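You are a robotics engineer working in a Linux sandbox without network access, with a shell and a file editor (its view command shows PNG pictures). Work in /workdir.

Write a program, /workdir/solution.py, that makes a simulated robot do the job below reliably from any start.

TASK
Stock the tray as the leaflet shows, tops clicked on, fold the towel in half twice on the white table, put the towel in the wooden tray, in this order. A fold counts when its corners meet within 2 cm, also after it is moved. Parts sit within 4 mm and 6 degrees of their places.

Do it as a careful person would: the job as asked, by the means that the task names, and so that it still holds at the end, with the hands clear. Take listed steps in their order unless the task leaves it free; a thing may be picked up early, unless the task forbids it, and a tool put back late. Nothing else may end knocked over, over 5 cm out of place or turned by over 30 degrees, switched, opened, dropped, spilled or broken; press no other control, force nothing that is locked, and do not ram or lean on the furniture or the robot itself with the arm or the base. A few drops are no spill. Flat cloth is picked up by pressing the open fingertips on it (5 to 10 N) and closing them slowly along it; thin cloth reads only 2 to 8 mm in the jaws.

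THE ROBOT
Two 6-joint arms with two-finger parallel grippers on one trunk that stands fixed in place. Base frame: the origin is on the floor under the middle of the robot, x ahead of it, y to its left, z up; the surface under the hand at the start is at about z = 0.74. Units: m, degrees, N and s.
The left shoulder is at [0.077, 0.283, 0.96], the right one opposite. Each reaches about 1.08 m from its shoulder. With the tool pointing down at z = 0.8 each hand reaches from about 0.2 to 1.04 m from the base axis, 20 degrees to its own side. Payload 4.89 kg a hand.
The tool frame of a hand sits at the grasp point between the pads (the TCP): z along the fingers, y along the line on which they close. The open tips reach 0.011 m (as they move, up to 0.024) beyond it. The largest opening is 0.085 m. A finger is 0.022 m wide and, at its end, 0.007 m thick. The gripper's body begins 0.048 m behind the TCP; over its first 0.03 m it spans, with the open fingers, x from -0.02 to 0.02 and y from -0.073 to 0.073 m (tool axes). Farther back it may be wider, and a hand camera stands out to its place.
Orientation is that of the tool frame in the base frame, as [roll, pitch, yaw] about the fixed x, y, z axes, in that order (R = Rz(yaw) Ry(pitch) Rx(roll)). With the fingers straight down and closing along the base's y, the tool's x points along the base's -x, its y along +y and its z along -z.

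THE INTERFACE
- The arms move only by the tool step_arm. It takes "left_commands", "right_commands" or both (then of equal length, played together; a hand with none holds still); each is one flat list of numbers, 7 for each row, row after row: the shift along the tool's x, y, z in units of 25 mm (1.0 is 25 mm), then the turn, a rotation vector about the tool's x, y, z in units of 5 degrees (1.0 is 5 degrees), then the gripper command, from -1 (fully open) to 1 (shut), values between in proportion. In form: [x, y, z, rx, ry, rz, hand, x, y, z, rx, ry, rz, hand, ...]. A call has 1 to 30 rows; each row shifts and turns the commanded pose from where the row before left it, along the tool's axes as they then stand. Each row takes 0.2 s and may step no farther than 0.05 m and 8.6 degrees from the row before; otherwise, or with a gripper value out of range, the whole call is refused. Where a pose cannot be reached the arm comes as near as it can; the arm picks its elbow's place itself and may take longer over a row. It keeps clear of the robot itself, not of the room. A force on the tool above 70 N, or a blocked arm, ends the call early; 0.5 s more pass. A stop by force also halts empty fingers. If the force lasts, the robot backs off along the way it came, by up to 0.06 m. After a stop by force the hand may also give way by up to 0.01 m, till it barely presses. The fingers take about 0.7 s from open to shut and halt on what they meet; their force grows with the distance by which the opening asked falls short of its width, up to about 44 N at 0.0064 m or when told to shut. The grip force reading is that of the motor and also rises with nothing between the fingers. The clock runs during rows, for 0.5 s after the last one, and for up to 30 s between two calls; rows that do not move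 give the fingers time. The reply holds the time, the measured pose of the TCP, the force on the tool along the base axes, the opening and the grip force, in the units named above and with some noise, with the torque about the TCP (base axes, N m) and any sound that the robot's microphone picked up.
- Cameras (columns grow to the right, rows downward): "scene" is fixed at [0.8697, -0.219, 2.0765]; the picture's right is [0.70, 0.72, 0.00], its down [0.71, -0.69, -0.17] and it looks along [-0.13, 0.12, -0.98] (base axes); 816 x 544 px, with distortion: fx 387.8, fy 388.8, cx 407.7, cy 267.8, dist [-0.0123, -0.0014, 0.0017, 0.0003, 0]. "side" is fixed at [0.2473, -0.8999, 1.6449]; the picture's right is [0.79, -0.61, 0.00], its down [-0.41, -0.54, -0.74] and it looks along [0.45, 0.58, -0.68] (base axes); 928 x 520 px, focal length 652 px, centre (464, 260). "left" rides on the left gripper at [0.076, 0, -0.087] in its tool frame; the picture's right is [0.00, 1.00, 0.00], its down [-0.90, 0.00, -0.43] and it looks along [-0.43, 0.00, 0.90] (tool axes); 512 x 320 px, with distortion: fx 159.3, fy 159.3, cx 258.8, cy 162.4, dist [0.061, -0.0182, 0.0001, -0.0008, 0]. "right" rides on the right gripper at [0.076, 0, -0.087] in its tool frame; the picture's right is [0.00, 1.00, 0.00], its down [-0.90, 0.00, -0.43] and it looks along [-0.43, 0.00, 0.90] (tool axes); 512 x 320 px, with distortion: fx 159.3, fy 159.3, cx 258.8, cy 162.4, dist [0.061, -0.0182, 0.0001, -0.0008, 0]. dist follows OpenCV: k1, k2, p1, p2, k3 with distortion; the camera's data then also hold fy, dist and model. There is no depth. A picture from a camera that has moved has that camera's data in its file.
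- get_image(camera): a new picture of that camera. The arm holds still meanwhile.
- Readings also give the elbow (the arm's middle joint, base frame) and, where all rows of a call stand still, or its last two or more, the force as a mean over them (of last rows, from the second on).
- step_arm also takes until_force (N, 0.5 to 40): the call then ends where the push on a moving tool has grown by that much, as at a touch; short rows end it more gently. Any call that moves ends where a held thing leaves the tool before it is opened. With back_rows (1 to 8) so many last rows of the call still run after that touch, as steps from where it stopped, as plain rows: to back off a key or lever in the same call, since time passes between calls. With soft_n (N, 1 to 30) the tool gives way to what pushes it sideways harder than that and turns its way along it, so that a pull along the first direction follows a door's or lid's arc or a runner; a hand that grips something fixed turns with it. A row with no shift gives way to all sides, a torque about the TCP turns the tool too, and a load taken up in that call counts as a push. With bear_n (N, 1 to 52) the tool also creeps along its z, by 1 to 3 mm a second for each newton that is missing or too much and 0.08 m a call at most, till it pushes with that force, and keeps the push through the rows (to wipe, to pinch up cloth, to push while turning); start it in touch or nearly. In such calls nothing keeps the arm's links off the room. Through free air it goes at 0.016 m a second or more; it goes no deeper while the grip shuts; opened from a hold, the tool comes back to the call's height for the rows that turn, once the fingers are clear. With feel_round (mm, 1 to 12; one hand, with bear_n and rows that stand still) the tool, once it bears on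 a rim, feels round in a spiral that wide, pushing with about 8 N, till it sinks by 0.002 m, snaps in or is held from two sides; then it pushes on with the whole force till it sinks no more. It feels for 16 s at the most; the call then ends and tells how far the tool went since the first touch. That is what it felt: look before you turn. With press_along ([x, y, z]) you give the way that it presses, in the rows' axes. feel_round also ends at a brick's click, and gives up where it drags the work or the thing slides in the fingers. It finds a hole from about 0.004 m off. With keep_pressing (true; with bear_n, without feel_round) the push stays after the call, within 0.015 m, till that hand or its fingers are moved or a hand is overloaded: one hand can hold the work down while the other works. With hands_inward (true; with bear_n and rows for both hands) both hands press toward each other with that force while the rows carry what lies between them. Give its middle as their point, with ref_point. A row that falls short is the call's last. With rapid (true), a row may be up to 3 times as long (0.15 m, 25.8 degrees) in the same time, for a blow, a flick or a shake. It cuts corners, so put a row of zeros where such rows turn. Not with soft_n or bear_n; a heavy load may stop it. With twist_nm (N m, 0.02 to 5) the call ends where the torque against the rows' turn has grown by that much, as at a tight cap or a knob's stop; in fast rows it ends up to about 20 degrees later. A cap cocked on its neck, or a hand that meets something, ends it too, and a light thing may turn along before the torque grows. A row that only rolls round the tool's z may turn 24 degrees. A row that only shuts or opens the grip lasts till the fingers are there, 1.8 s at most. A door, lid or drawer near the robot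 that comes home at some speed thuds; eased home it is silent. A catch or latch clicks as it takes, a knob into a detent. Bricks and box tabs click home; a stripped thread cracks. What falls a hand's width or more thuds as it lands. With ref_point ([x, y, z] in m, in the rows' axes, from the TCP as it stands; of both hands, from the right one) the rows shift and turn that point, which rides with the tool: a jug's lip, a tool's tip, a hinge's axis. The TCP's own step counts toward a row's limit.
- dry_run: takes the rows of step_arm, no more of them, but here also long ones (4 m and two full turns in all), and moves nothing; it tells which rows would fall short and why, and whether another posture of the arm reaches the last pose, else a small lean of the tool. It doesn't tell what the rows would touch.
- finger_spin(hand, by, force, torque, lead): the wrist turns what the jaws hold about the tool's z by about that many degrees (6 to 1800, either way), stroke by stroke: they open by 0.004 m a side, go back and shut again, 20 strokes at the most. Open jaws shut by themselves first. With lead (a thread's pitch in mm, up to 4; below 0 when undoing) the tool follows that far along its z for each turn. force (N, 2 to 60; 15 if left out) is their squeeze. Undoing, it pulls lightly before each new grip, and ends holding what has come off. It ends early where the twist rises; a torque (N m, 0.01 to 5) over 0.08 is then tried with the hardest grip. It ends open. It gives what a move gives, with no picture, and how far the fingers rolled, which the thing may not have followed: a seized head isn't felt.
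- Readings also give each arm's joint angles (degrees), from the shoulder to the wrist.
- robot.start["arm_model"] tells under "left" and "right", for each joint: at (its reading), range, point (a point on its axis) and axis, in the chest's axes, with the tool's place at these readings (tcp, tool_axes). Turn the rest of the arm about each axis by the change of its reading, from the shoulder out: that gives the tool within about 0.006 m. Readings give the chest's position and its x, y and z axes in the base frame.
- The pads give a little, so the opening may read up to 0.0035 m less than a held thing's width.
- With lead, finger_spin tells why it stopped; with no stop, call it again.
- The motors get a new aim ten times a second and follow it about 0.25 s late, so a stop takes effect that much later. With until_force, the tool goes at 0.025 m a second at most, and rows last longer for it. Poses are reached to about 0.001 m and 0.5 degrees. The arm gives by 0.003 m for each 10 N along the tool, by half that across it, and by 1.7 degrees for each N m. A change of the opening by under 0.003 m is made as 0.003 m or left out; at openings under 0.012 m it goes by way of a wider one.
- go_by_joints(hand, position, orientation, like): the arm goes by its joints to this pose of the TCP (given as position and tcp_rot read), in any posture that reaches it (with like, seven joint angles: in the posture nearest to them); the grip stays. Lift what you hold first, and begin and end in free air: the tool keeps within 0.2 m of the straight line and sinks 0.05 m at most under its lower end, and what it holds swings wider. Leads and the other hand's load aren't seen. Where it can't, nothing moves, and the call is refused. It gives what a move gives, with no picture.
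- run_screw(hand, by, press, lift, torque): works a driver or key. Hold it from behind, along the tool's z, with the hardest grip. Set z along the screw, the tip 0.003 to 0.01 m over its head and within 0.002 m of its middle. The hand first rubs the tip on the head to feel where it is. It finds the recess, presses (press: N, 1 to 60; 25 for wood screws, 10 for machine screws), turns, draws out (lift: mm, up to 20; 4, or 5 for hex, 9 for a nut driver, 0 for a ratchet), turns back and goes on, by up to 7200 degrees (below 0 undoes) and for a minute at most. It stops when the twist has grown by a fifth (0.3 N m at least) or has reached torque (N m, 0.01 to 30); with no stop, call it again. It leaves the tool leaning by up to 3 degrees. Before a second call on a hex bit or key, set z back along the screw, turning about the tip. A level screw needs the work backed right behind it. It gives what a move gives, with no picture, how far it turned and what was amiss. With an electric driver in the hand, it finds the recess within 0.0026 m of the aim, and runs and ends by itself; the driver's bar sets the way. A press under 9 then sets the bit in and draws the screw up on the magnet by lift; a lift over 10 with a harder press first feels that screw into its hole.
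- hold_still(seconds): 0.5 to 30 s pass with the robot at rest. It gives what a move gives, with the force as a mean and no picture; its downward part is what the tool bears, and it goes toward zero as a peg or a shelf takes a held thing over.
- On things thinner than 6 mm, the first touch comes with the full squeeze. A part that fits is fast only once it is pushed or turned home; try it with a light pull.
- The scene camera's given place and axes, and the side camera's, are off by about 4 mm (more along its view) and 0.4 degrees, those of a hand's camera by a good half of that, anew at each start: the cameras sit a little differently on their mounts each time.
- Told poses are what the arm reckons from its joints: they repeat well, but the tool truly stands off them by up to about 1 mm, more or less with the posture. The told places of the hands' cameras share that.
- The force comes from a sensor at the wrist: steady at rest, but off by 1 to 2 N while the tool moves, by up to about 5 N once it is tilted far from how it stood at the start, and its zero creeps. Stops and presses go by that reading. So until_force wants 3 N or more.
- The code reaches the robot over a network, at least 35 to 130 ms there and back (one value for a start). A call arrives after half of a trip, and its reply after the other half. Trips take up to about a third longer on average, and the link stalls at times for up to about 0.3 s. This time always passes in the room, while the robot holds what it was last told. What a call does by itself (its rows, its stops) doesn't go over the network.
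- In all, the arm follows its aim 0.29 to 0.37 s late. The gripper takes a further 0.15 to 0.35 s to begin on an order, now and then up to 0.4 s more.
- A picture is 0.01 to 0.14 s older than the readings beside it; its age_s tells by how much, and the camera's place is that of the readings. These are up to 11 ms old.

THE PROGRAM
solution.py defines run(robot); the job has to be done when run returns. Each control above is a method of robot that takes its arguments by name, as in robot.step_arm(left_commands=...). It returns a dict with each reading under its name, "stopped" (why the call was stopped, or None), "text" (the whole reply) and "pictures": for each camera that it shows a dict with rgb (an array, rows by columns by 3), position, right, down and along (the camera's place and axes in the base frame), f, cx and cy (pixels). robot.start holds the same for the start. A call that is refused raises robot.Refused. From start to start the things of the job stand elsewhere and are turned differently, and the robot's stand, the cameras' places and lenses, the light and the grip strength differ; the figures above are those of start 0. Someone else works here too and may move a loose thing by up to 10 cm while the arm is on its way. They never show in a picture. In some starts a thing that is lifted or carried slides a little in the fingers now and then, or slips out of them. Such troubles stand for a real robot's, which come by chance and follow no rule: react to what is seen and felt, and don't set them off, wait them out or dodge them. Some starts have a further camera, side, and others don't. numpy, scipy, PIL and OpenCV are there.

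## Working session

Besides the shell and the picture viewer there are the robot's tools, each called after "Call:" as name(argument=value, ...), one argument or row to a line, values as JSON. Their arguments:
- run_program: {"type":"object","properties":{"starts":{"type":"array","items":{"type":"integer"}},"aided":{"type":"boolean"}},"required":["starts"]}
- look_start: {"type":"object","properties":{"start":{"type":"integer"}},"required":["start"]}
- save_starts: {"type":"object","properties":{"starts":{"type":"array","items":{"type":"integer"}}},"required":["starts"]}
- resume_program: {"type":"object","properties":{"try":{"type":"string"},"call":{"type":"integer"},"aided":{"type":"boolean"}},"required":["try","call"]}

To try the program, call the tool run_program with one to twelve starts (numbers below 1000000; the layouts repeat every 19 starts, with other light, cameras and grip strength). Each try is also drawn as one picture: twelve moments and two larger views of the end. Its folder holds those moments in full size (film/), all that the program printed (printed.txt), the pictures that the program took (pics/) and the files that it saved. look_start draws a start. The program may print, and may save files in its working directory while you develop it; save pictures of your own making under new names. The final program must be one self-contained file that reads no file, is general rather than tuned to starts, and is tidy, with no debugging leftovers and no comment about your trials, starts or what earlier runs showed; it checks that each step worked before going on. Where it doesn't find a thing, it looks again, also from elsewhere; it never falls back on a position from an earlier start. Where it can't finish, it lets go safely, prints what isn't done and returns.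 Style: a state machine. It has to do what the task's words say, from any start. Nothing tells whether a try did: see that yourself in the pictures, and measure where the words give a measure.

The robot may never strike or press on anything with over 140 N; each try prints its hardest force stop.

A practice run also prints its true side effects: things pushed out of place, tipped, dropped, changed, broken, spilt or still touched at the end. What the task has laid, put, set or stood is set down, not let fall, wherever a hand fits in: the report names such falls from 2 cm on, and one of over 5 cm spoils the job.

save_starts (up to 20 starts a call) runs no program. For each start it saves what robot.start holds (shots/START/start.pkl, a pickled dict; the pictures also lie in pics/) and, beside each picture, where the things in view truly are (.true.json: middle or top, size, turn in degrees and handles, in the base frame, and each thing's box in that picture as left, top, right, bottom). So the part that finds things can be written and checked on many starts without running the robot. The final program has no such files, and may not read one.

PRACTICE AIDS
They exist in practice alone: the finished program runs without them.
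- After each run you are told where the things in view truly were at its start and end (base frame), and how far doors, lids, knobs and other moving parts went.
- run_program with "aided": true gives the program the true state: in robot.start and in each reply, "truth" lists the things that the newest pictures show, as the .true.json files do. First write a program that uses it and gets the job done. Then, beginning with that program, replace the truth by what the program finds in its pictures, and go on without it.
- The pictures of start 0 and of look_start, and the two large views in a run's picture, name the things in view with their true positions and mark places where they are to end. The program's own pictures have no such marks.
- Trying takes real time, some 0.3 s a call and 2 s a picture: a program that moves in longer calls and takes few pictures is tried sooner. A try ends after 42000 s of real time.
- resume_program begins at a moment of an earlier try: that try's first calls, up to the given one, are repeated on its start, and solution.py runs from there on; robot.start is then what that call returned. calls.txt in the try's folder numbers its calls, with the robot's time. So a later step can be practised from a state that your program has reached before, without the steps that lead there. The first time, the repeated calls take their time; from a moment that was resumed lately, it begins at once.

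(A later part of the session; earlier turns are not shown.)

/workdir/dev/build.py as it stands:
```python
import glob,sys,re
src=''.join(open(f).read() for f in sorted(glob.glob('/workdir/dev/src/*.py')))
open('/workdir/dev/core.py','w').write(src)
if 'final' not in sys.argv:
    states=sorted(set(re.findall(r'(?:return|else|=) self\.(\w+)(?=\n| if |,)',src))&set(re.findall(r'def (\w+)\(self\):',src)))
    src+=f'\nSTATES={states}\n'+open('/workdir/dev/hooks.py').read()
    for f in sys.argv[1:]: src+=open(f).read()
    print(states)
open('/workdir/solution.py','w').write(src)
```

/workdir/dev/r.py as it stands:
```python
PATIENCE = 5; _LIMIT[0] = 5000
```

```bash
cd /workdir && echo 'PATIENCE = 7; _LIMIT[0] = 5400' > dev/r.py && python dev/build.py dev/r.py && cat dev/src/i_towel.py dev/src/z_main.py
```

```text
['calibrate', 'check', 'check_fold', 'check_tray', 'choose', 'fetch', 'finish', 'fit', 'fold_over', 'gather', 'hand_over', 'hang', 'lay_diagonal', 'lay_out', 'leave_flat', 'make_room', 'overview', 'pick', 'recover', 'regroup', 'spread', 'stocked', 'stow', 'survey', 'swap', 'take_edge', 'take_flap', 'take_tip', 'turn_over', 'turn_round', 'uncover']


# ---------------------------------------------------------------- folding the towel

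SIZES = [(LONG, SHORT), (SHORT, LONG / 2), (SHORT / 2, LONG / 2)]      # ahead and across, by the number of folds


class Folder(Stocker):
    """The states that spread the towel, fold it and put it in the tray."""

    def __init__(self, robot):
        super().__init__(robot)
        self.holder, self.rounds, self.turns, self.folds = "left", 0, 0, 0
        self.corners, self.under, self.points, self.neat = {}, {}, {}, False

    def axis(self, z):
        return at([max(self.spot(0.14)[0], 0.73), self.spot(0, 0.06)[1]], z)

    def waiting(self, hand):
        return reaching(hand, self.axis(1.15), 0, 0.17)

    def stocked(self):
        self.room.towel = np.zeros((0, 4))
        return self.gather

    def gather(self):
        self.holder, self.rounds = self.pinch_up(), 0
        return self.hang

    def regroup(self):
        """Begins the spreading anew, from where a hand still holds the towel."""
        holders = [hand for hand in HANDS if self.holds(hand)]
        if len(holders) > 1:
            self.rig.grip(holders.pop(), 0.04)
        self.both(self.lifted(HANDS, 0.95), pace=0.5)
        self.holder, self.rounds, self.folds = (*holders, "left")[0], 0, 0
        return self.hang if holders else self.gather

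    def hang(self):
        """Lets the towel hang from one hand, with the other ready before it."""
        holder, taker = self.holder, OTHER[self.holder]
        up = {hand: within(hand, pose) for hand, pose in self.lifted(HANDS, 1.1).items()}
        self.both(up, {holder: leaning(holder, self.axis(HANG_Z)), taker: self.waiting(taker)}, openings={taker: OPEN}, pace=0.6, rest=3)
        if not self.holds(holder):
            raise Trouble("the towel fell from the jaws")
        return self.take_tip

    def swings(self, hand, end):
        """Three ways, as unlike as may be, from which the hand can come at the end of the hanging towel."""
        able, holding = [], whole_arm(OTHER[hand], self.rig.pose(OTHER[hand]))
        for swing in range(-40, 31, 10):
            poses = [reaching(hand, end + rise * UP, swing, back, pitch) for rise, back, pitch in ((0.03, 0.13, 77), (-0.04, 0.11, 90), (0, 0, 90))]
            if self.room.clearance(hand, poses, hand_spheres(OPEN)) > 0.012 and min(between(whole_arm(hand, pose), holding) for pose in poses) > 0.05:
                able.append(swing)
        if len(able) < 3:
            raise Trouble("the end of the hanging towel is out of reach")
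        return able[-1], able[len(able) // 2], able[0]

    def take_tip(self):
        """The free hand rises round the lowest end of the hanging towel, which is a corner, and takes it."""
        rig, holder, taker = self.rig, self.holder, OTHER[self.holder]
        top, views = self.tip(holder), []
        self.rounds += 1
        if self.rounds > 9 or not self.holds(holder):
            raise Trouble("no corner of the towel could be taken")
        end, _ = lowest_end([self.view(taker)], top)
        end = at(top, 1.27 if end is None else max(end[2], 1.0))
        swings = self.swings(taker, end)
        for swing in swings:
            rig.go(taker, reaching(taker, end + 0.03 * UP, swing, 0.13), rest=2)
            views.append(self.view(taker))
        end, widths = lowest_end(views, top)
        if end is not None and apart(end, top) < 0.12:
            swing = swings[np.argmin(widths)]
            rig.go(taker, reaching(taker, end - 0.04 * UP, swing, 0.11, 90), reaching(taker, end - 0.04 * UP, swing, 0.004, 90), pace=0.7)
            rig.go(taker, reaching(taker, end + 0.018 * UP, swing, 0.004, 90), pace=0.25, rest=1)
            rig.play({taker: [rig.pose(taker)] * 6}, {taker: [0.06, 0.04, 0.02, 0, 0, 0]})
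            if self.holds(taker):
                return self.lay_diagonal if top[2] - end[2] > 0.41 else self.swap
            rig.grip(taker, OPEN)
            rig.go(taker, reaching(taker, end - 0.03 * UP, swing, 0.11, 90), pace=0.7)
        yaw = azimuth(holder, top) + (0, 65, -65)[self.rounds % 3]
        self.both({holder: leaning(holder, self.axis(HANG_Z), yaw), taker: self.waiting(taker)}, pace=0.6, rest=4)
        return self.take_tip

    def swap(self):
        """The hand that held the towel leaves it to the other one."""
        holder, taker = self.holder, OTHER[self.holder]
        self.carry({hand: tipped(self.axis(1.16 if hand == holder else 1.26) + 0.09 * SIDE[hand] * LEFT,
                                 tool(-25 * SIDE[hand], 45)) for hand in HANDS}, pace=0.6)
        self.rig.grip(holder, OPEN)
        self.holder = taker
        return self.hang

    def lay_diagonal(self):
        """Stretches the towel between two opposite corners and lays it down, the other two trailing."""
        self.grips, self.lines = TIP_GRIPS, {hand: self.spot(0, 0.06 + 0.19 * SIDE[hand])[1] for hand in HANDS}
        self.carry(self.stage(0.1, 0.4, 90), pace=0.5, rest=1)
        if self.stretch(np.hypot(LONG, SHORT)) < 0.425:
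            return self.swap
        self.drape(0.24, 0.09)
        return self.take_flap

    def take_flap(self):
        """One hand lets go and takes the trailing corner that shares a short edge with the other hand's."""
        rig, middle = self.rig, (self.tip("left") + self.tip("right")) / 2
        outward = {hand: 180 - 12 * SIDE[hand] for hand in HANDS}
        tips = {hand: Cloth(self.view(hand), at(middle + [-0.2, 0.1 * SIDE[hand], 0], TABLE_Z + 0.002), 0.1).extreme(outward[hand]) for hand in HANDS}
        side = min(HANDS, key=lambda hand: tips[hand][0])
        hand, inward = OTHER[side], -heading(outward[side])
        self.carry(self.stage(0.29, 0.03, 90), pace=0.3)
        rig.grip(hand, 0.04, rows=2)
        for _ in range(2):
            cloth = self.cloths({hand: tips[side] - 0.03 * SIDE[side] * LEFT}, 0.1)[hand]
            corner = cloth.corner(outward[side])
            point = corner.point + 0.035 * inward if corner.neat else cloth.extreme(outward[side]) + 0.027 * inward
            if self.pinch(hand, point, 78 * SIDE[side], 0.038, 0.015):
                return self.spread
        raise Trouble("the towel's third corner did not come up in the jaws")

    def spread(self):
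        """Lays the towel out from the two corners of a short edge."""
        self.lines = {hand: self.spot(0, 0.09 * SIDE[hand])[1] for hand in HANDS}
        self.carry(self.lifted(HANDS, 0.92), self.stage(0.1, LONG + 0.05, 90), pace=0.5, rest=1)
        if not 0.19 < self.stretch(SHORT + 0.03) < SHORT + 0.015:
            raise Trouble("the hands do not hold a short edge of the towel")
        self.drape(LONG - 0.02, 0.03)
        self.draw_back()
        self.turns = 0
        return self.leave_flat

    def draw_back(self):
        """Draws up what still hangs over the table's edge, then holds the towel's end over its near half."""
        half = SIZES[self.folds][0] / 2 - 0.015
        rises = [(0.255, 0.07)] if self.folds else [(0.3, 0.08), (0.3, 0.235), (0.28, 0.18)]
        self.carry(*(self.stage(*place, 90) for place in rises + [(0.04 + 0.75 * half, 0.8 * half)]), pace=0.35, rest=2)

    def leave_flat(self):
        """Lays the held end down, pointing away, so that the near end can be taken."""
        self.carry(self.stage(0.2, 0.075, 90), self.stage(0.27, 0.012, 102), pace=0.35)
        self.let_slide([0.025, 0, 0.025])
        return self.take_edge

    def near_places(self):
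        """Where the towel's near corners should lie."""
        return {hand: self.spot(0.03, SIZES[self.folds][1] / 2 * SIDE[hand], 0.001 + 0.003 * self.folds) for hand in HANDS}

    def near_corners(self, cloths):
        """The towel's near corners, and whether the edge between them lies flat."""
        corners = {hand: (cloth.stacked if self.folds else cloth.corner)(OUTWARD[hand]) for hand, cloth in cloths.items()}
        gap = apart(corners["left"].point, corners["right"].point)
        neat = all(corner.neat for corner in corners.values()) and abs(gap - SIZES[self.folds][1]) < (0.02 if self.folds else 0.012)
        if self.folds and not neat or not 0.18 < gap < SHORT + 0.04:
            raise Trouble("the towel's near edge does not lie as it should")
        return corners, neat

    def take_edge(self):
        """Brings the near edge over the table's edge and takes its corners by their faces."""
        self.corners, self.neat = self.near_corners(self.cloths(self.near_places()))
        self.turns += 1
        if self.turns > 6:
            raise Trouble("the towel does not come to lie flat")

        def find(cloth, hand):
            if not self.corners[hand].neat:
                return cloth.extreme(180 - 30 * SIDE[hand])
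            return cloth.flattened(OUTWARD[hand], cloth.outline(OUTWARD[hand]), self.corners[hand].pattern)

        points = {hand: corner.point for hand, corner in self.corners.items()}
        gap, overhang = apart(*points.values()), 0.019 if self.folds else 0.016
        self.points = self.bring_out(points, {hand: self.spot(-overhang, gap / 2 * SIDE[hand], p[2] - TABLE_Z) for hand, p in points.items()}, find)
        if self.scoop({hand: p[1] - 0.022 * SIDE[hand] for hand, p in self.points.items()}):
            return self.stow if self.folds == 2 else self.lay_out
        self.let_slide(-0.04 * AHEAD)
        return self.take_edge

    def lay_out(self):
        """Turns the towel over, which draws its other end flat."""
        long, wide = SIZES[self.folds]
        self.carry(self.stage(0.0, 0.1, 70), self.stage(0.02, 0.25, 90), self.stage(0.0, long + 0.04, 90), pace=0.5)
        self.stretch(wide)
        self.drape(long - 0.02, 0.012)
        if self.neat:
            return self.fold_over
        self.draw_back()
        return self.leave_flat

    def fold_over(self):
        """The held corners are brought back onto the near ones."""
        held, half, places = {}, SIZES[self.folds][0] / 2 - 0.015, self.near_places()
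        for hand in HANDS:
            near = at(self.tip(hand) + [0.025, 0.018 * SIDE[hand], 0], places[hand][2])
            held[hand] = Cloth(self.view(hand), near).flattened(45 * SIDE[hand], near, self.corners[hand].pattern[::-1]) - self.tip(hand)
        self.draw_back()
        self.under, neat = self.near_corners({hand: Cloth(self.view(hand), places[hand]) for hand in HANDS})
        if not neat:
            return self.leave_flat
        across = np.mean([self.under[hand].point[1] - held[hand][1] - self.lines[hand] for hand in HANDS])
        self.lines = {hand: y + across for hand, y in self.lines.items()}
        ahead = {hand: self.under[hand].point[0] + held[hand][0] - 0.004 - self.spot(0)[0] for hand in HANDS}
        self.carry(*({hand: self.stage(ahead[hand] + more, height, dip)[hand] for hand in HANDS}
                     for more, height, dip in ((0.54 * half, 0.75 * half, 75), (0.15 * half, 0.42 * half, 60), (0, 0.014 + 0.003 * self.folds, DIP))),
                   pace=0.3, rest=1)
        self.let_slide(-0.045 * AHEAD)
        return self.check_fold

    def check_fold(self):
        """The corners that were laid have to lie flat and on those under them."""
        for hand, cloth in self.cloths({hand: corner.point + 0.003 * UP for hand, corner in self.under.items()}).items():
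            self.corners[hand] = cloth.uppermost(OUTWARD[hand], cloth.outline(OUTWARD[hand]), self.corners[hand].pattern)
        if any(apart(corner.point, self.under[hand].point) > 0.014 or corner.flaw > 400 for hand, corner in self.corners.items()):
            raise Trouble("the corners of the fold do not meet")
        self.folds, self.turns = self.folds + 1, 0
        return self.turn_round if self.folds == 1 else self.take_edge

    def turn_round(self):
        """Turns the once folded towel a quarter round on the table, under the fingertips of both hands."""
        left, right = (self.corners[hand].point for hand in HANDS)
        skew = bearing(left - right) - 90
        middle = (left + right) / 2 + LONG / 4 * heading(skew)
        self.press_on({hand: middle + SIDE[hand] * turn(UP, skew) @ [-0.07, 0.107, 0] for hand in HANDS}, 45)
        poses, shift, stages = {hand: self.rig.pose(hand) for hand in HANDS}, at(self.spot(0.18) - middle, 0), []
        for share in np.linspace(0, 1, 13)[1:]:
            T = turn(UP, -share * (90 + skew))
            stages.append({hand: (middle + shift * min(2.5 * share, 1) + T @ (p - middle), T @ R) for hand, (p, R) in poses.items()})
        self.both(*stages, pace=0.4, bear_n=4, rest=1)
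        return self.take_edge

    def stow(self):
        """Carries the towel to the tray and lays it in, its folded edge first."""
        goal = at(self.room.tray, TRAY_FLOOR) + turn(UP, self.room.tray[2]) @ HOLLOW_MIDDLE
        hang, floor = SHORT / 2 - 0.027, TRAY_FLOOR - TABLE_Z
        far = goal[0] - self.spot(0)[0] + SHORT / 4 - 0.008
        self.carry(self.stage(0.02, 0.09, 60), self.stage(far - 0.04, 0.19, 75), pace=0.4)
        self.lines = {hand: y + goal[1] - np.mean([p[1] for p in self.points.values()]) for hand, y in self.lines.items()}
        self.carry(self.stage(far - 0.04, 0.19, 75), self.stage(far, 0.17, 75), pace=0.4, rest=3)
        self.carry(*(self.stage(far - hang * np.cos(a), floor + 0.014 + hang * np.sin(a), DIP + 25 * np.sin(a)) for a in np.radians([90, 70, 50, 25, 0])),
                   pace=0.25, rest=1)
        self.let_slide([-0.032, 0, 0.014])
        self.points = {"right": goal + 0.008 * UP}
        return self.check_tray

    def check_tray(self):
        """The towel has to lie in the tray's compartment, no larger than it was folded."""
        self.both(self.lifted(HANDS, 0.9), pace=0.6)
        self.rig.go("left", PARKED["left"])
        points = self.cloths(self.points)["right"].points
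        size = np.diff(np.percentile(points @ turn(UP, self.room.tray[2])[:2, :2], [0.2, 99.8], axis=0), axis=0)[0]
        if np.percentile(self.room.in_hollow(np.c_[points, points[:, 0]]), 0.2) < -0.006 or np.abs(size - [SHORT / 2, LONG / 2]).max() > 0.028:
            raise Trouble("the towel does not lie folded in the tray")
        return self.finish

    def finish(self):
        self.travel(OPEN, **PARKED)


# ---------------------------------------------------------------- the whole job

PATIENCE = 14       # troubles borne in the stocking, and as many again with the towel


class Job(Folder):
    def run(self):
        state, troubles, rounds = self.overview, Counter(), Counter()
        while state:
            try:
                rounds[state.__name__] += 1
                if rounds[state.__name__] > {"uncover": 4, "make_room": 6}.get(state.__name__, 80):
                    raise Trouble(f"{state.__name__} does not help")
                state = state()
            except (Trouble, self.rig.robot.Refused) as trouble:
                print(trouble)
                troubles[bool(self.steps)] += 1
                if troubles[bool(self.steps)] > PATIENCE:
                    return self.give_up()
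                state = self.regroup if not self.steps else self.overview if state in (self.overview, self.calibrate) else self.recover

    def give_up(self):
        """Lets go safely and tells what is not done."""
        undone = [f"the {name} for well {well + 1}" for name, well in self.steps] + ["a fold of the towel"] * (2 - self.folds)
        print("Not done: " + ", ".join(undone + ["the towel in the tray"]))
        for hand in HANDS if self.room else ():
            try:
                if self.has(hand):
                    self.set_down(hand)
                elif self.holds(hand):
                    self.lay_heap(hand, self.spot(0.2))
                self.travel(OPEN, **{hand: PARKED[hand]})
            except (Trouble, self.rig.robot.Refused) as trouble:
                print(trouble)


def run(robot):
    Job(robot).run()
```

Call:
run_program(
  starts=[0,1,2,3,6,7,8,10,12,13,16,17],
  aided=true,
)

```text
start 0: the program ran to its end; ended at 1065 s after 500 calls; force stops 0; side effects: none; picture: runs/013_start0/film.png
truly, at the start (base frame, m): oil cruet middle [0.553, 0.446, 0.791], turned 141.0 degrees; vinegar cruet middle [0.773, 0.436, 0.791], turned -87.0 degrees; salt shaker middle [0.511, 0.214, 0.77], turned -170.0 degrees; pepper shaker middle [0.479, 0.445, 0.77], turned 21.0 degrees; pourer middle [0.645, 0.357, 0.75], turned 96.0 degrees; pourer middle [0.764, 0.329, 0.75], turned 135.0 degrees; shaker top middle [0.839, 0.214, 0.748], turned 27.0 degrees; shaker top middle [0.73, 0.23, 0.748], turned 170.0 degrees; towel middle [0.537, 0.044, 0.761], its own corners [[0.499, -0.074, 0.744], [0.581, -0.073, 0.741], [0.578, 0.137, 0.741], [0.432, 0.096, 0.742]], 25% lying open; white table top [0.734, -0.07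, 0.74], turned -90.0 degrees; wooden tray top [0.535, -0.365, 0.746], turned -90.0 degrees; pourer holder middle [0.484, 0.345, 0.75], turned -90.0 degrees; wooden tray middle [0.569, -0.365, 0.753], turned -90.0 degrees; leaflet middle [0.891, -0.38, 0.873], turned -83.0 degrees
truly, at the end (base frame, m): oil cruet middle [0.672, -0.267, 0.797], turned 152.0 degrees; vinegar cruet middle [0.671, -0.332, 0.797], turned -69.0 degrees; salt shaker middle [0.671, -0.399, 0.776], turned -170.0 degrees; pepper shaker middle [0.671, -0.465, 0.776], turned 36.0 degrees; pourer middle [0.671, -0.332, 0.862], turned -171.0 degrees; pourer middle [0.672, -0.267, 0.862], turned -170.0 degrees; shaker top middle [0.671, -0.399, 0.807], turned 41.0 degrees; shaker top middle [0.671, -0.465, 0.807], turned -170.0 degrees; towel middle [0.634, 0.123, 0.756], its own corners [[0.57, -0.106, 0.748], [0.607, 0.134, 0.742], [0.709, 0.205, 0.741], [0.698, 0.277, 0.77]], 26% lying open; white table top [0.734, -0.07, 0.74], turned -90.0 degrees; wooden tray top [0.535, -0.365, 0.746], turned -90.0 degrees; pourer holder middle [0.484, 0.345, 0.75], turned -90.0 degrees
a hand did not get where it should (stopped in row 6 (right hand): the held thing left the tool; the commanded pose is now the measured one)
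the towel is not where it should be
the towel is not where it should be
the towel is not where it should be
the towel is not where it should be
the towel is not where it should be
the towel is not where it should be
the towel is not where it should be
the towel is not where it should be
Not done: a fold of the towel, a fold of the towel, the towel in the tray

start 1: the program ran to its end; ended at 1121 s after 498 calls; force stops 0; side effects: none; picture: runs/013_start1/film.png
truly, at the start (base frame, m): oil cruet middle [0.703, 0.537, 0.791], turned 29.0 degrees; vinegar cruet middle [0.661, 0.291, 0.791], turned 114.0 degrees; salt shaker middle [0.627, 0.528, 0.77], turned 64.0 degrees; pepper shaker middle [0.926, 0.526, 0.77], turned -91.0 degrees; pourer middle [0.669, 0.357, 0.75], turned -114.0 degrees; pourer middle [0.566, 0.343, 0.75], turned 164.0 degrees; shaker top middle [0.793, 0.456, 0.748], turned 33.0 degrees; shaker top middle [0.874, 0.35, 0.748], turned -27.0 degrees; towel middle [0.723, 0.095, 0.76], its own corners [[0.738, -0.029, 0.741], [0.795, 0.055, 0.741], [0.803, 0.218, 0.741], [0.573, 0.114, 0.742]], 29% lying open; white table top [0.884, 0.03, 0.74], turned -90.0 degrees; wooden tray top [0.685, -0.265, 0.746], turned -90.0 degrees; pourer holder middle [0.634, 0.445, 0.75], turned -90.0 degrees; wooden tray middle [0.719, -0.265, 0.753], turned -90.0 degrees
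truly, at the end (base frame, m): oil cruet middle [0.822, -0.166, 0.797], turned 44.0 degrees; vinegar cruet middle [0.822, -0.232, 0.797], turned 128.0 degrees; salt shaker middle [0.822, -0.298, 0.776], turned 78.0 degrees; pepper shaker middle [0.822, -0.363, 0.776], turned -77.0 degrees; pourer middle [0.822, -0.232, 0.862], turned 176.0 degrees; pourer middle [0.822, -0.166, 0.862], turned -172.0 degrees; shaker top middle [0.822, -0.363, 0.807], turned 50.0 degrees; shaker top middle [0.822, -0.298, 0.807], turned -2.0 degrees; towel middle [0.752, 0.221, 0.756], its own corners [[0.702, 0.337, 0.741], [0.69, 0.276, 0.741], [0.706, 0.053, 0.741], [0.723, 0.249, 0.765]], 25% lying open; white table top [0.884, 0.03, 0.74], turned -90.0 degrees; wooden tray top [0.685, -0.265, 0.746], turned -90.0 degrees
a hand did not get where it should (stopped in row 18 (right hand): the held thing left the tool; the commanded pose is now the measured one)
the towel is not where it should be
the towel is not where it should be
the towel is not where it should be
the towel is not where it should be
the towel is not where it should be
the towel is not where it should be
the towel is not where it should be
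the towel is not where it should be
Not done: a fold of the towel, a fold of the towel, the towel in the tray

start 2: the program ran to its end; ended at 1044 s after 475 calls; force stops 0; side effects: none; picture: runs/013_start2/film.png
truly, at the start (base frame, m): oil cruet middle [0.555, 0.452, 0.791], turned -127.0 degrees; vinegar cruet middle [0.92, 0.374, 0.791], turned -145.0 degrees; salt shaker middle [0.588, 0.199, 0.77], turned 171.0 degrees; pepper shaker middle [0.856, 0.11, 0.77], turned -84.0 degrees; pourer middle [0.682, 0.295, 0.75], turned 122.0 degrees; pourer middle [0.499, 0.134, 0.75], turned 146.0 degrees; shaker top middle [0.757, 0.39, 0.748], turned -17.0 degrees; shaker top middle [0.907, 0.178, 0.748], turned -113.0 degrees; towel middle [0.685, 0.065, 0.76], its own corners [[0.65, -0.068, 0.741], [0.744, -0.038, 0.744], [0.811, 0.178, 0.756], [0.558, 0.149, 0.741]], 33% lying open; white table top [0.834, -0.07, 0.74], turned -90.0 degrees; wooden tray top [0.635, -0.365, 0.746], turned -90.0 degrees; pourer holder middle [0.584, 0.345, 0.75], turned -90.0 degrees; wooden tray middle [0.669, -0.365, 0.753], turned -90.0 degrees; leaflet middle [0.996, -0.181, 0.873], turned -102.0 degrees
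truly, at the end (base frame, m): oil cruet middle [0.801, -0.24, 0.8], turned -117.0 degrees; vinegar cruet middle [0.788, -0.314, 0.797], turned -134.0 degrees; salt shaker middle [0.786, -0.38, 0.776], turned 135.0 degrees; pepper shaker middle [0.782, -0.446, 0.776], turned -72.0 degrees; pourer middle [0.788, -0.314, 0.862], turned -177.0 degrees; pourer middle [0.816, -0.228, 0.862], turned 178.0 degrees; shaker top middle [0.782, -0.446, 0.807], turned -6.0 degrees; shaker top middle [0.786, -0.38, 0.807], turned -97.0 degrees; towel middle [0.743, 0.141, 0.753], its own corners [[0.705, 0.249, 0.741], [0.835, 0.181, 0.741], [0.753, 0.209, 0.746], [0.654, -0.043, 0.749]], 33% lying open; white table top [0.834, -0.07, 0.74], turned -90.0 degrees; wooden tray top [0.651, -0.34, 0.746], turned -93.0 degrees
the towel is not where it should be
the towel is not where it should be
the towel is not where it should be
the towel is not where it should be
the towel is not where it should be
the towel is not where it should be
the towel is not where it should be
the towel is not where it should be
Not done: a fold of the towel, a fold of the towel, the towel in the tray

start 3: the program ran to its end; ended at 1065 s after 467 calls; force stops 0; side effects: none; picture: runs/013_start3/film.png
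truly, at the start (base frame, m): oil cruet middle [0.581, 0.152, 0.791], turned 176.0 degrees; vinegar cruet middle [0.51, 0.206, 0.791], turned -77.0 degrees; salt shaker middle [0.926, 0.135, 0.77], turned -90.0 degrees; pepper shaker middle [0.507, 0.385, 0.77], turned 2.0 degrees; pourer middle [0.601, 0.436, 0.75], turned 146.0 degrees; pourer middle [0.438, 0.206, 0.75], turned -179.0 degrees; shaker top middle [0.816, 0.172, 0.748], turned 141.0 degrees; shaker top middle [0.816, 0.328, 0.748], turned 159.0 degrees; towel middle [0.581, -0.039, 0.763], its own corners [[0.563, -0.152, 0.741], [0.649, -0.088, 0.741], [0.644, 0.097, 0.769], [0.516, -0.048, 0.743]], 23% lying open; white table top [0.784, -0.12, 0.74], turned -90.0 degrees; wooden tray top [0.585, -0.415, 0.746], turned -90.0 degrees; pourer holder middle [0.534, 0.295, 0.75], turned -90.0 degrees; wooden tray middle [0.619, -0.415, 0.753], turned -90.0 degrees; leaflet middle [0.91, -0.223, 0.873], turned -90.0 degrees
truly, at the end (base frame, m): oil cruet middle [0.722, -0.316, 0.797], turned -170.0 degrees; vinegar cruet middle [0.722, -0.382, 0.797], turned -62.0 degrees; salt shaker middle [0.722, -0.448, 0.776], turned -76.0 degrees; pepper shaker middle [0.721, -0.514, 0.776], turned 17.0 degrees; pourer middle [0.722, -0.382, 0.862], turned 173.0 degrees; pourer middle [0.722, -0.316, 0.862], turned -169.0 degrees; shaker top middle [0.722, -0.448, 0.807], turned 156.0 degrees; shaker top middle [0.721, -0.514, 0.807], turned 169.0 degrees; towel middle [0.681, -0.019, 0.762], its own corners [[0.603, -0.039, 0.786], [0.726, -0.072, 0.743], [0.681, -0.007, 0.741], [0.703, -0.038, 0.741]], 18% lying open; white table top [0.784, -0.12, 0.74], turned -90.0 degrees; wooden tray top [0.585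, -0.415, 0.746], turned -90.0 degrees
the towel is not where it should be
the towel is not where it should be
the towel is not where it should be
the towel is not where it should be
the towel is not where it should be
the towel is not where it should be
the towel is not where it should be
the towel is not where it should be
Not done: a fold of the towel, a fold of the towel, the towel in the tray

start 6: the program ran to its end; ended at 999 s after 461 calls; force stops 0; side effects: none; picture: runs/013_start6/film.png
truly, at the start (base frame, m): oil cruet middle [0.574, 0.272, 0.791], turned -102.0 degrees; vinegar cruet middle [0.763, 0.309, 0.791], turned 92.0 degrees; salt shaker middle [0.575, 0.487, 0.77], turned -1.0 degrees; pepper shaker middle [0.941, 0.271, 0.77], turned 33.0 degrees; pourer middle [0.668, 0.205, 0.75], turned -151.0 degrees; pourer middle [0.79, 0.415, 0.75], turned -155.0 degrees; shaker top middle [0.668, 0.468, 0.748], turned -33.0 degrees; shaker top middle [1.018, 0.38, 0.748], turned -110.0 degrees; towel middle [0.771, 0.072, 0.762], its own corners [[0.727, -0.026, 0.741], [0.808, 0.024, 0.741], [0.819, 0.199, 0.778], [0.642, 0.089, 0.763]], 22% lying open; white table top [0.884, -0.02, 0.74], turned -90.0 degrees; wooden tray top [0.685, -0.315, 0.746], turned -90.0 degrees; wooden tray middle [0.719, -0.315, 0.753], turned -90.0 degrees; pourer holder middle [0.634, 0.395, 0.75], turned -90.0 degrees; leaflet middle [1.007, -0.29, 0.873], turned -84.0 degrees
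truly, at the end (base frame, m): oil cruet middle [0.821, -0.215, 0.797], turned -87.0 degrees; vinegar cruet middle [0.822, -0.282, 0.797], turned 105.0 degrees; salt shaker middle [0.822, -0.349, 0.776], turned 11.0 degrees; pepper shaker middle [0.822, -0.415, 0.776], turned 48.0 degrees; pourer middle [0.821, -0.215, 0.862], turned -171.0 degrees; pourer middle [0.822, -0.282, 0.862], turned -171.0 degrees; shaker top middle [0.822, -0.415, 0.807], turned -18.0 degrees; shaker top middle [0.822, -0.349, 0.807], turned -92.0 degrees; towel middle [0.759, 0.054, 0.761], its own corners [[0.779, 0.097, 0.778], [0.736, 0.074, 0.756], [0.809, 0.019, 0.741], [0.761, 0.094, 0.741]], 20% lying open; white table top [0.884, -0.02, 0.74], turned -90.0 degrees; wooden tray top [0.685, -0.315, 0.746], turned -90.0 degrees
the towel is not where it should be
the towel is not where it should be
the towel is not where it should be
the towel is not where it should be
the towel is not where it should be
the towel is not where it should be
the towel is not where it should be
the towel is not where it should be
Not done: a fold of the towel, a fold of the towel, the towel in the tray

start 7: the program ran to its end; ended at 968 s after 474 calls; force stops 1, the hardest at 70 N; side effects: none; picture: runs/013_start7/film.png
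truly, at the start (base frame, m): oil cruet middle [0.682, 0.476, 0.791], turned -171.0 degrees; vinegar cruet middle [1.092, 0.124, 0.791], turned -23.0 degrees; salt shaker middle [0.679, 0.099, 0.77], turned -128.0 degrees; pepper shaker middle [0.924, 0.233, 0.77], turned -47.0 degrees; pourer middle [0.633, 0.27, 0.75], turned -118.0 degrees; pourer middle [0.767, 0.473, 0.75], turned -166.0 degrees; shaker top middle [0.748, 0.265, 0.748], turned 127.0 degrees; shaker top middle [0.915, 0.335, 0.748], turned 39.0 degrees; towel middle [0.791, 0.012, 0.762], its own corners [[0.776, -0.121, 0.741], [0.851, -0.051, 0.741], [0.875, 0.16, 0.741], [0.653, 0.069, 0.794]], 31% lying open; white table top [0.934, -0.07, 0.74], turned -90.0 degrees; wooden tray top [0.735, -0.365, 0.746], turned -90.0 degrees; pourer holder middle [0.684, 0.345, 0.75], turned -90.0 degrees; wooden tray middle [0.769, -0.365, 0.753], turned -90.0 degrees
truly, at the end (base frame, m): oil cruet middle [0.874, -0.267, 0.797], turned -154.0 degrees; vinegar cruet middle [0.873, -0.333, 0.797], turned -9.0 degrees; salt shaker middle [0.873, -0.4, 0.776], turned -28.0 degrees; pepper shaker middle [0.873, -0.466, 0.776], turned -26.0 degrees; pourer middle [0.874, -0.267, 0.862], turned -171.0 degrees; pourer middle [0.873, -0.333, 0.862], turned 170.0 degrees; shaker top middle [0.873, -0.4, 0.807], turned 140.0 degrees; shaker top middle [0.806, -0.472, 0.754], turned 122.0 degrees; towel middle [0.79, 0.012, 0.759], its own corners [[0.776, -0.121, 0.741], [0.851, -0.051, 0.741], [0.874, 0.162, 0.741], [0.654, 0.049, 0.746]], 32% lying open; white table top [0.934, -0.07, 0.74], turned -90.0 degrees; wooden tray top [0.737, -0.367, 0.746], turned -90.0 degrees
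a hand did not get where it should (stopped in row 13 (right hand): the held thing left the tool; the commanded pose is now the measured one)
no salt is to be seen
there is no room to take the salt
the salt is not in the jaws
the top is not fast in its place
there is no room to take the top
there is no room to take the top
there is no room to take the top
Not done: the top for well 4, a fold of the towel, a fold of the towel, the towel in the tray

start 8: the program ran to its end; ended at 1059 s after 477 calls; force stops 0; side effects: none; picture: runs/013_start8/film.png
truly, at the start (base frame, m): oil cruet middle [0.45, 0.249, 0.791], turned 31.0 degrees; vinegar cruet middle [0.613, 0.311, 0.791], turned -50.0 degrees; salt shaker middle [0.883, 0.236, 0.77], turned -88.0 degrees; pepper shaker middle [0.693, 0.323, 0.77], turned 93.0 degrees; pourer middle [0.456, 0.448, 0.75], turned 47.0 degrees; pourer middle [0.512, 0.279, 0.75], turned -173.0 degrees; shaker top middle [0.484, 0.517, 0.748], turned 43.0 degrees; shaker top middle [0.771, 0.418, 0.748], turned -160.0 degrees; towel middle [0.607, 0.068, 0.764], its own corners [[0.552, -0.048, 0.745], [0.65, -0.006, 0.741], [0.713, 0.191, 0.741], [0.573, 0.106, 0.773]], 25% lying open; white table top [0.734, -0.02, 0.74], turned -90.0 degrees; wooden tray top [0.535, -0.315, 0.746], turned -90.0 degrees; pourer holder middle [0.484, 0.395, 0.75], turned -90.0 degrees; wooden tray middle [0.569, -0.315, 0.753], turned -90.0 degrees; leaflet middle [0.911, -0.157, 0.873], turned -85.0 degrees
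truly, at the end (base frame, m): oil cruet middle [0.692, -0.191, 0.797], turned 47.0 degrees; vinegar cruet middle [0.701, -0.248, 0.801], turned -37.0 degrees; salt shaker middle [0.696, -0.322, 0.776], turned -71.0 degrees; pepper shaker middle [0.697, -0.389, 0.776], turned 111.0 degrees; pourer middle [0.713, -0.235, 0.863], turned 169.0 degrees; pourer middle [0.692, -0.191, 0.862], turned -168.0 degrees; shaker top middle [0.697, -0.389, 0.807], turned 64.0 degrees; shaker top middle [0.696, -0.322, 0.807], turned -141.0 degrees; towel middle [0.604, 0.108, 0.767], its own corners [[0.5, 0.089, 0.741], [0.555, 0.077, 0.755], [0.618, 0.053, 0.741], [0.595, 0.046, 0.741]], 15% lying open; white table top [0.734, -0.02, 0.74], turned -90.0 degrees; wooden tray top [0.559, -0.293, 0.746], turned -88.0 degrees; pourer holder middle [0.484, 0.395, 0.75], turned -90.0 degrees
the towel is not where it should be
the towel is not where it should be
the towel is not where it should be
the towel is not where it should be
the towel is not where it should be
the towel is not where it should be
the towel is not where it should be
the towel is not where it should be
Not done: a fold of the towel, a fold of the towel, the towel in the tray

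start 10: the program ran to its end; ended at 1043 s after 439 calls; force stops 0; side effects: none; picture: runs/013_start10/film.png
truly, at the start (base frame, m): oil cruet middle [0.626, 0.198, 0.791], turned 176.0 degrees; vinegar cruet middle [0.517, 0.104, 0.791], turned 28.0 degrees; salt shaker middle [0.861, 0.315, 0.77], turned -46.0 degrees; pepper shaker middle [0.732, 0.32, 0.77], turned -33.0 degrees; pourer middle [0.658, 0.321, 0.75], turned -26.0 degrees; pourer middle [0.741, 0.415, 0.75], turned 47.0 degrees; shaker top middle [0.555, 0.463, 0.748], turned 138.0 degrees; shaker top middle [0.819, 0.433, 0.748], turned 63.0 degrees; towel middle [0.712, 0.02, 0.761], its own corners [[0.675, -0.102, 0.741], [0.77, -0.051, 0.741], [0.819, 0.143, 0.761], [0.648, 0.066, 0.774]], 27% lying open; white table top [0.834, -0.07, 0.74], turned -90.0 degrees; wooden tray top [0.635, -0.365, 0.746], turned -90.0 degrees; pourer holder middle [0.584, 0.345, 0.75], turned -90.0 degrees; wooden tray middle [0.669, -0.365, 0.753], turned -90.0 degrees
truly, at the end (base frame, m): oil cruet middle [0.771, -0.266, 0.797], turned -170.0 degrees; vinegar cruet middle [0.772, -0.332, 0.797], turned 43.0 degrees; salt shaker middle [0.772, -0.398, 0.776], turned -28.0 degrees; pepper shaker middle [0.772, -0.464, 0.776], turned -18.0 degrees; pourer middle [0.771, -0.266, 0.862], turned 115.0 degrees; pourer middle [0.772, -0.332, 0.862], turned 151.0 degrees; shaker top middle [0.772, -0.464, 0.807], turned 153.0 degrees; shaker top middle [0.772, -0.398, 0.807], turned 77.0 degrees; towel middle [0.725, 0.049, 0.764], its own corners [[0.665, -0.036, 0.741], [0.716, 0.089, 0.741], [0.76, -0.034, 0.741], [0.684, 0.037, 0.741]], 16% lying open; white table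 top [0.834, -0.07, 0.74], turned -90.0 degrees; wooden tray top [0.635, -0.365, 0.746], turned -90.0 degrees
the towel is not where it should be
the towel is not where it should be
the towel is not where it should be
the towel is not where it should be
the towel is not where it should be
the towel is not where it should be
the towel is not where it should be
the towel is not where it should be
Not done: a fold of the towel, a fold of the towel, the towel in the tray

start 12: the program ran to its end; ended at 1422 s after 655 calls; force stops 2, the hardest at 88 N; side effects: none; picture: runs/013_start12/film.png
truly, at the start (base frame, m): oil cruet middle [0.489, 0.054, 0.791], turned -68.0 degrees; vinegar cruet middle [0.69, 0.225, 0.791], turned 166.0 degrees; salt shaker middle [0.631, 0.333, 0.77], turned 21.0 degrees; pepper shaker middle [0.495, 0.217, 0.77], turned -127.0 degrees; pourer middle [0.467, 0.309, 0.75], turned -150.0 degrees; pourer middle [0.781, 0.265, 0.75], turned 140.0 degrees; shaker top middle [0.846, 0.372, 0.748], turned -134.0 degrees; shaker top middle [0.493, 0.387, 0.748], turned 7.0 degrees; towel middle [0.635, -0.045, 0.762], its own corners [[0.573, -0.157, 0.741], [0.661, -0.163, 0.744], [0.748, 0.086, 0.761], [0.543, 0.052, 0.742]], 28% lying open; white table top [0.784, -0.12, 0.74], turned -90.0 degrees; wooden tray top [0.585, -0.415, 0.746], turned -90.0 degrees; pourer holder middle [0.534, 0.295, 0.75], turned -90.0 degrees; wooden tray middle [0.619, -0.415, 0.753], turned -90.0 degrees; leaflet middle [0.925, -0.245, 0.873], turned -87.0 degrees
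truly, at the end (base frame, m): oil cruet middle [0.722, -0.316, 0.797], turned -53.0 degrees; vinegar cruet middle [0.722, -0.382, 0.797], turned -174.0 degrees; salt shaker middle [0.721, -0.448, 0.776], turned 27.0 degrees; pepper shaker middle [0.721, -0.514, 0.776], turned -113.0 degrees; pourer middle [0.722, -0.382, 0.862], turned 171.0 degrees; pourer middle [0.722, -0.316, 0.862], turned -173.0 degrees; shaker top middle [0.721, -0.448, 0.807], turned -126.0 degrees; shaker top middle [0.721, -0.514, 0.807], turned 24.0 degrees; towel middle [0.671, -0.016, 0.763], its own corners [[0.567, -0.066, 0.749], [0.647, -0.043, 0.759], [0.712, -0.009, 0.741], [0.599, -0.075, 0.741]], 16% lying open; white table top [0.784, -0.12, 0.74], turned -90.0 degrees; wooden tray top [0.585, -0.415, 0.746], turned -90.0 degrees
a hand did not get where it should (stopped in row 20 (right hand): the held thing left the tool; the commanded pose is now the measured one)
the towel is not where it should be
the towel is not where it should be
the towel is not where it should be
the towel is not where it should be
no corner of the towel could be taken
the towel is not where it should be
the towel is not where it should be
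the towel is not where it should be
Not done: a fold of the towel, a fold of the towel, the towel in the tray

start 13: the program ran to its end; ended at 1084 s after 477 calls; force stops 0; side effects: none; picture: runs/013_start13/film.png
truly, at the start (base frame, m): oil cruet middle [0.64, 0.241, 0.791], turned -150.0 degrees; vinegar cruet middle [0.511, 0.408, 0.791], turned -176.0 degrees; salt shaker middle [0.524, 0.155, 0.77], turned -132.0 degrees; pepper shaker middle [0.557, 0.476, 0.77], turned -7.0 degrees; pourer middle [0.741, 0.31, 0.75], turned -28.0 degrees; pourer middle [0.495, 0.269, 0.75], turned 141.0 degrees; shaker top middle [0.822, 0.216, 0.748], turned 176.0 degrees; shaker top middle [0.886, 0.333, 0.748], turned -61.0 degrees; towel middle [0.724, 0.015, 0.761], its own corners [[0.698, -0.106, 0.741], [0.778, -0.045, 0.741], [0.828, 0.138, 0.741], [0.634, 0.072, 0.759]], 27% lying open; white table top [0.834, -0.07, 0.74], turned -90.0 degrees; wooden tray top [0.635, -0.365, 0.746], turned -90.0 degrees; pourer holder middle [0.584, 0.345, 0.75], turned -90.0 degrees; wooden tray middle [0.669, -0.365, 0.753], turned -90.0 degrees
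truly, at the end (base frame, m): oil cruet middle [0.772, -0.266, 0.797], turned -137.0 degrees; vinegar cruet middle [0.771, -0.332, 0.797], turned -166.0 degrees; salt shaker middle [0.772, -0.398, 0.776], turned -118.0 degrees; pepper shaker middle [0.771, -0.464, 0.776], turned 6.0 degrees; pourer middle [0.771, -0.332, 0.862], turned 167.0 degrees; pourer middle [0.772, -0.266, 0.862], turned -171.0 degrees; shaker top middle [0.772, -0.398, 0.807], turned -168.0 degrees; shaker top middle [0.771, -0.464, 0.807], turned -44.0 degrees; towel middle [0.733, 0.017, 0.764], its own corners [[0.639, 0.013, 0.741], [0.647, 0.017, 0.744], [0.703, 0.094, 0.741], [0.744, -0.019, 0.741]], 19% lying open; white table top [0.834, -0.07, 0.74], turned -90.0 degrees; wooden tray top [0.635, -0.364, 0.746], turned -91.0 degrees
the towel is not where it should be
the towel is not where it should be
the towel is not where it should be
the towel is not where it should be
the towel is not where it should be
the towel is not where it should be
the towel is not where it should be
the towel is not where it should be
Not done: a fold of the towel, a fold of the towel, the towel in the tray

start 16: the program ran to its end; ended at 1360 s after 587 calls; force stops 0; side effects: none; picture: runs/013_start16/film.png
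truly, at the start (base frame, m): oil cruet middle [0.748, 0.56, 0.791], turned 86.0 degrees; vinegar cruet middle [0.526, 0.355, 0.791], turned 101.0 degrees; salt shaker middle [0.526, 0.568, 0.77], turned 89.0 degrees; pepper shaker middle [0.605, 0.327, 0.77], turned -76.0 degrees; pourer middle [0.877, 0.504, 0.75], turned 82.0 degrees; pourer middle [0.773, 0.496, 0.75], turned 46.0 degrees; shaker top middle [0.75, 0.41, 0.748], turned 46.0 degrees; shaker top middle [0.946, 0.284, 0.748], turned 146.0 degrees; towel middle [0.642, 0.19, 0.765], its own corners [[0.61, 0.079, 0.741], [0.689, 0.14, 0.741], [0.734, 0.279, 0.741], [0.508, 0.254, 0.742]], 27% lying open; white table top [0.784, 0.03, 0.74], turned -90.0 degrees; wooden tray top [0.585, -0.265, 0.746], turned -90.0 degrees; pourer holder middle [0.534, 0.445, 0.75], turned -90.0 degrees; wooden tray middle [0.619, -0.265, 0.753], turned -90.0 degrees
truly, at the end (base frame, m): oil cruet middle [0.722, -0.166, 0.797], turned 101.0 degrees; vinegar cruet middle [0.722, -0.232, 0.797], turned 116.0 degrees; salt shaker middle [0.722, -0.299, 0.776], turned 103.0 degrees; pepper shaker middle [0.722, -0.364, 0.776], turned -60.0 degrees; pourer middle [0.722, -0.166, 0.862], turned -170.0 degrees; pourer middle [0.722, -0.232, 0.862], turned 154.0 degrees; shaker top middle [0.722, -0.364, 0.807], turned 63.0 degrees; shaker top middle [0.722, -0.299, 0.807], turned 165.0 degrees; towel middle [0.675, 0.127, 0.765], its own corners [[0.6, 0.148, 0.758], [0.593, 0.091, 0.741], [0.645, 0.175, 0.756], [0.694, 0.082, 0.741]], 19% lying open; white table top [0.784, 0.03, 0.74], turned -90.0 degrees; wooden tray top [0.585, -0.265, 0.746], turned -90.0 degrees; pourer holder middle [0.534, 0.445, 0.75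], turned -90.0 degrees
the towel is not where it should be
the towel is not where it should be
the towel is not where it should be
the towel is not where it should be
the towel is not where it should be
the towel is not where it should be
the towel is not where it should be
the towel is not where it should be
Not done: a fold of the towel, a fold of the towel, the towel in the tray

start 17: the program ran to its end; ended at 1034 s after 483 calls; force stops 0; side effects: none; picture: runs/013_start17/film.png
truly, at the start (base frame, m): oil cruet middle [0.445, 0.514, 0.791], turned 60.0 degrees; vinegar cruet middle [0.825, 0.256, 0.791], turned -82.0 degrees; salt shaker middle [0.443, 0.268, 0.77], turned 106.0 degrees; pepper shaker middle [0.589, 0.487, 0.77], turned 96.0 degrees; pourer middle [0.575, 0.362, 0.75], turned 119.0 degrees; pourer middle [0.433, 0.357, 0.75], turned 52.0 degrees; shaker top middle [0.819, 0.374, 0.748], turned 71.0 degrees; shaker top middle [0.749, 0.221, 0.748], turned -5.0 degrees; towel middle [0.613, 0.035, 0.763], its own corners [[0.578, -0.082, 0.741], [0.653, -0.017, 0.741], [0.698, 0.154, 0.767], [0.58, 0.059, 0.777]], 22% lying open; white table top [0.734, -0.02, 0.74], turned -90.0 degrees; wooden tray top [0.535, -0.315, 0.746], turned -90.0 degrees; pourer holder middle [0.484, 0.395, 0.75], turned -90.0 degrees; wooden tray middle [0.569, -0.315, 0.753], turned -90.0 degrees; leaflet middle [0.922, -0.211, 0.873], turned -99.0 degrees
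truly, at the end (base frame, m): oil cruet middle [0.732, -0.142, 0.8], turned 81.0 degrees; vinegar cruet middle [0.743, -0.202, 0.802], turned -56.0 degrees; salt shaker middle [0.74, -0.282, 0.776], turned 127.0 degrees; pepper shaker middle [0.748, -0.347, 0.776], turned 118.0 degrees; pourer middle [0.742, -0.13, 0.864], turned 175.0 degrees; pourer middle [0.759, -0.18, 0.862], turned 177.0 degrees; shaker top middle [0.748, -0.347, 0.807], turned 99.0 degrees; shaker top middle [0.74, -0.282, 0.807], turned 20.0 degrees; towel middle [0.655, 0.24, 0.757], its own corners [[0.661, 0.282, 0.743], [0.531, 0.064, 0.748], [0.681, 0.243, 0.741], [0.667, 0.341, 0.741]], 25% lying open; white table top [0.734, -0.02, 0.74], turned -90.0 degrees; wooden tray top [0.602, -0.264, 0.746], turned -83.0 degrees; pourer holder middle [0.484, 0.395, 0.75], turned -90.0 degrees
a hand did not get where it should (stopped in row 6 (left hand): the held thing left the tool; the commanded pose is now the measured one)
the towel is not where it should be
the towel is not where it should be
the towel is not where it should be
the towel is not where it should be
the towel is not where it should be
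the towel is not where it should be
the towel is not where it should be
the towel is not where it should be
Not done: a fold of the towel, a fold of the towel, the towel in the tray
```

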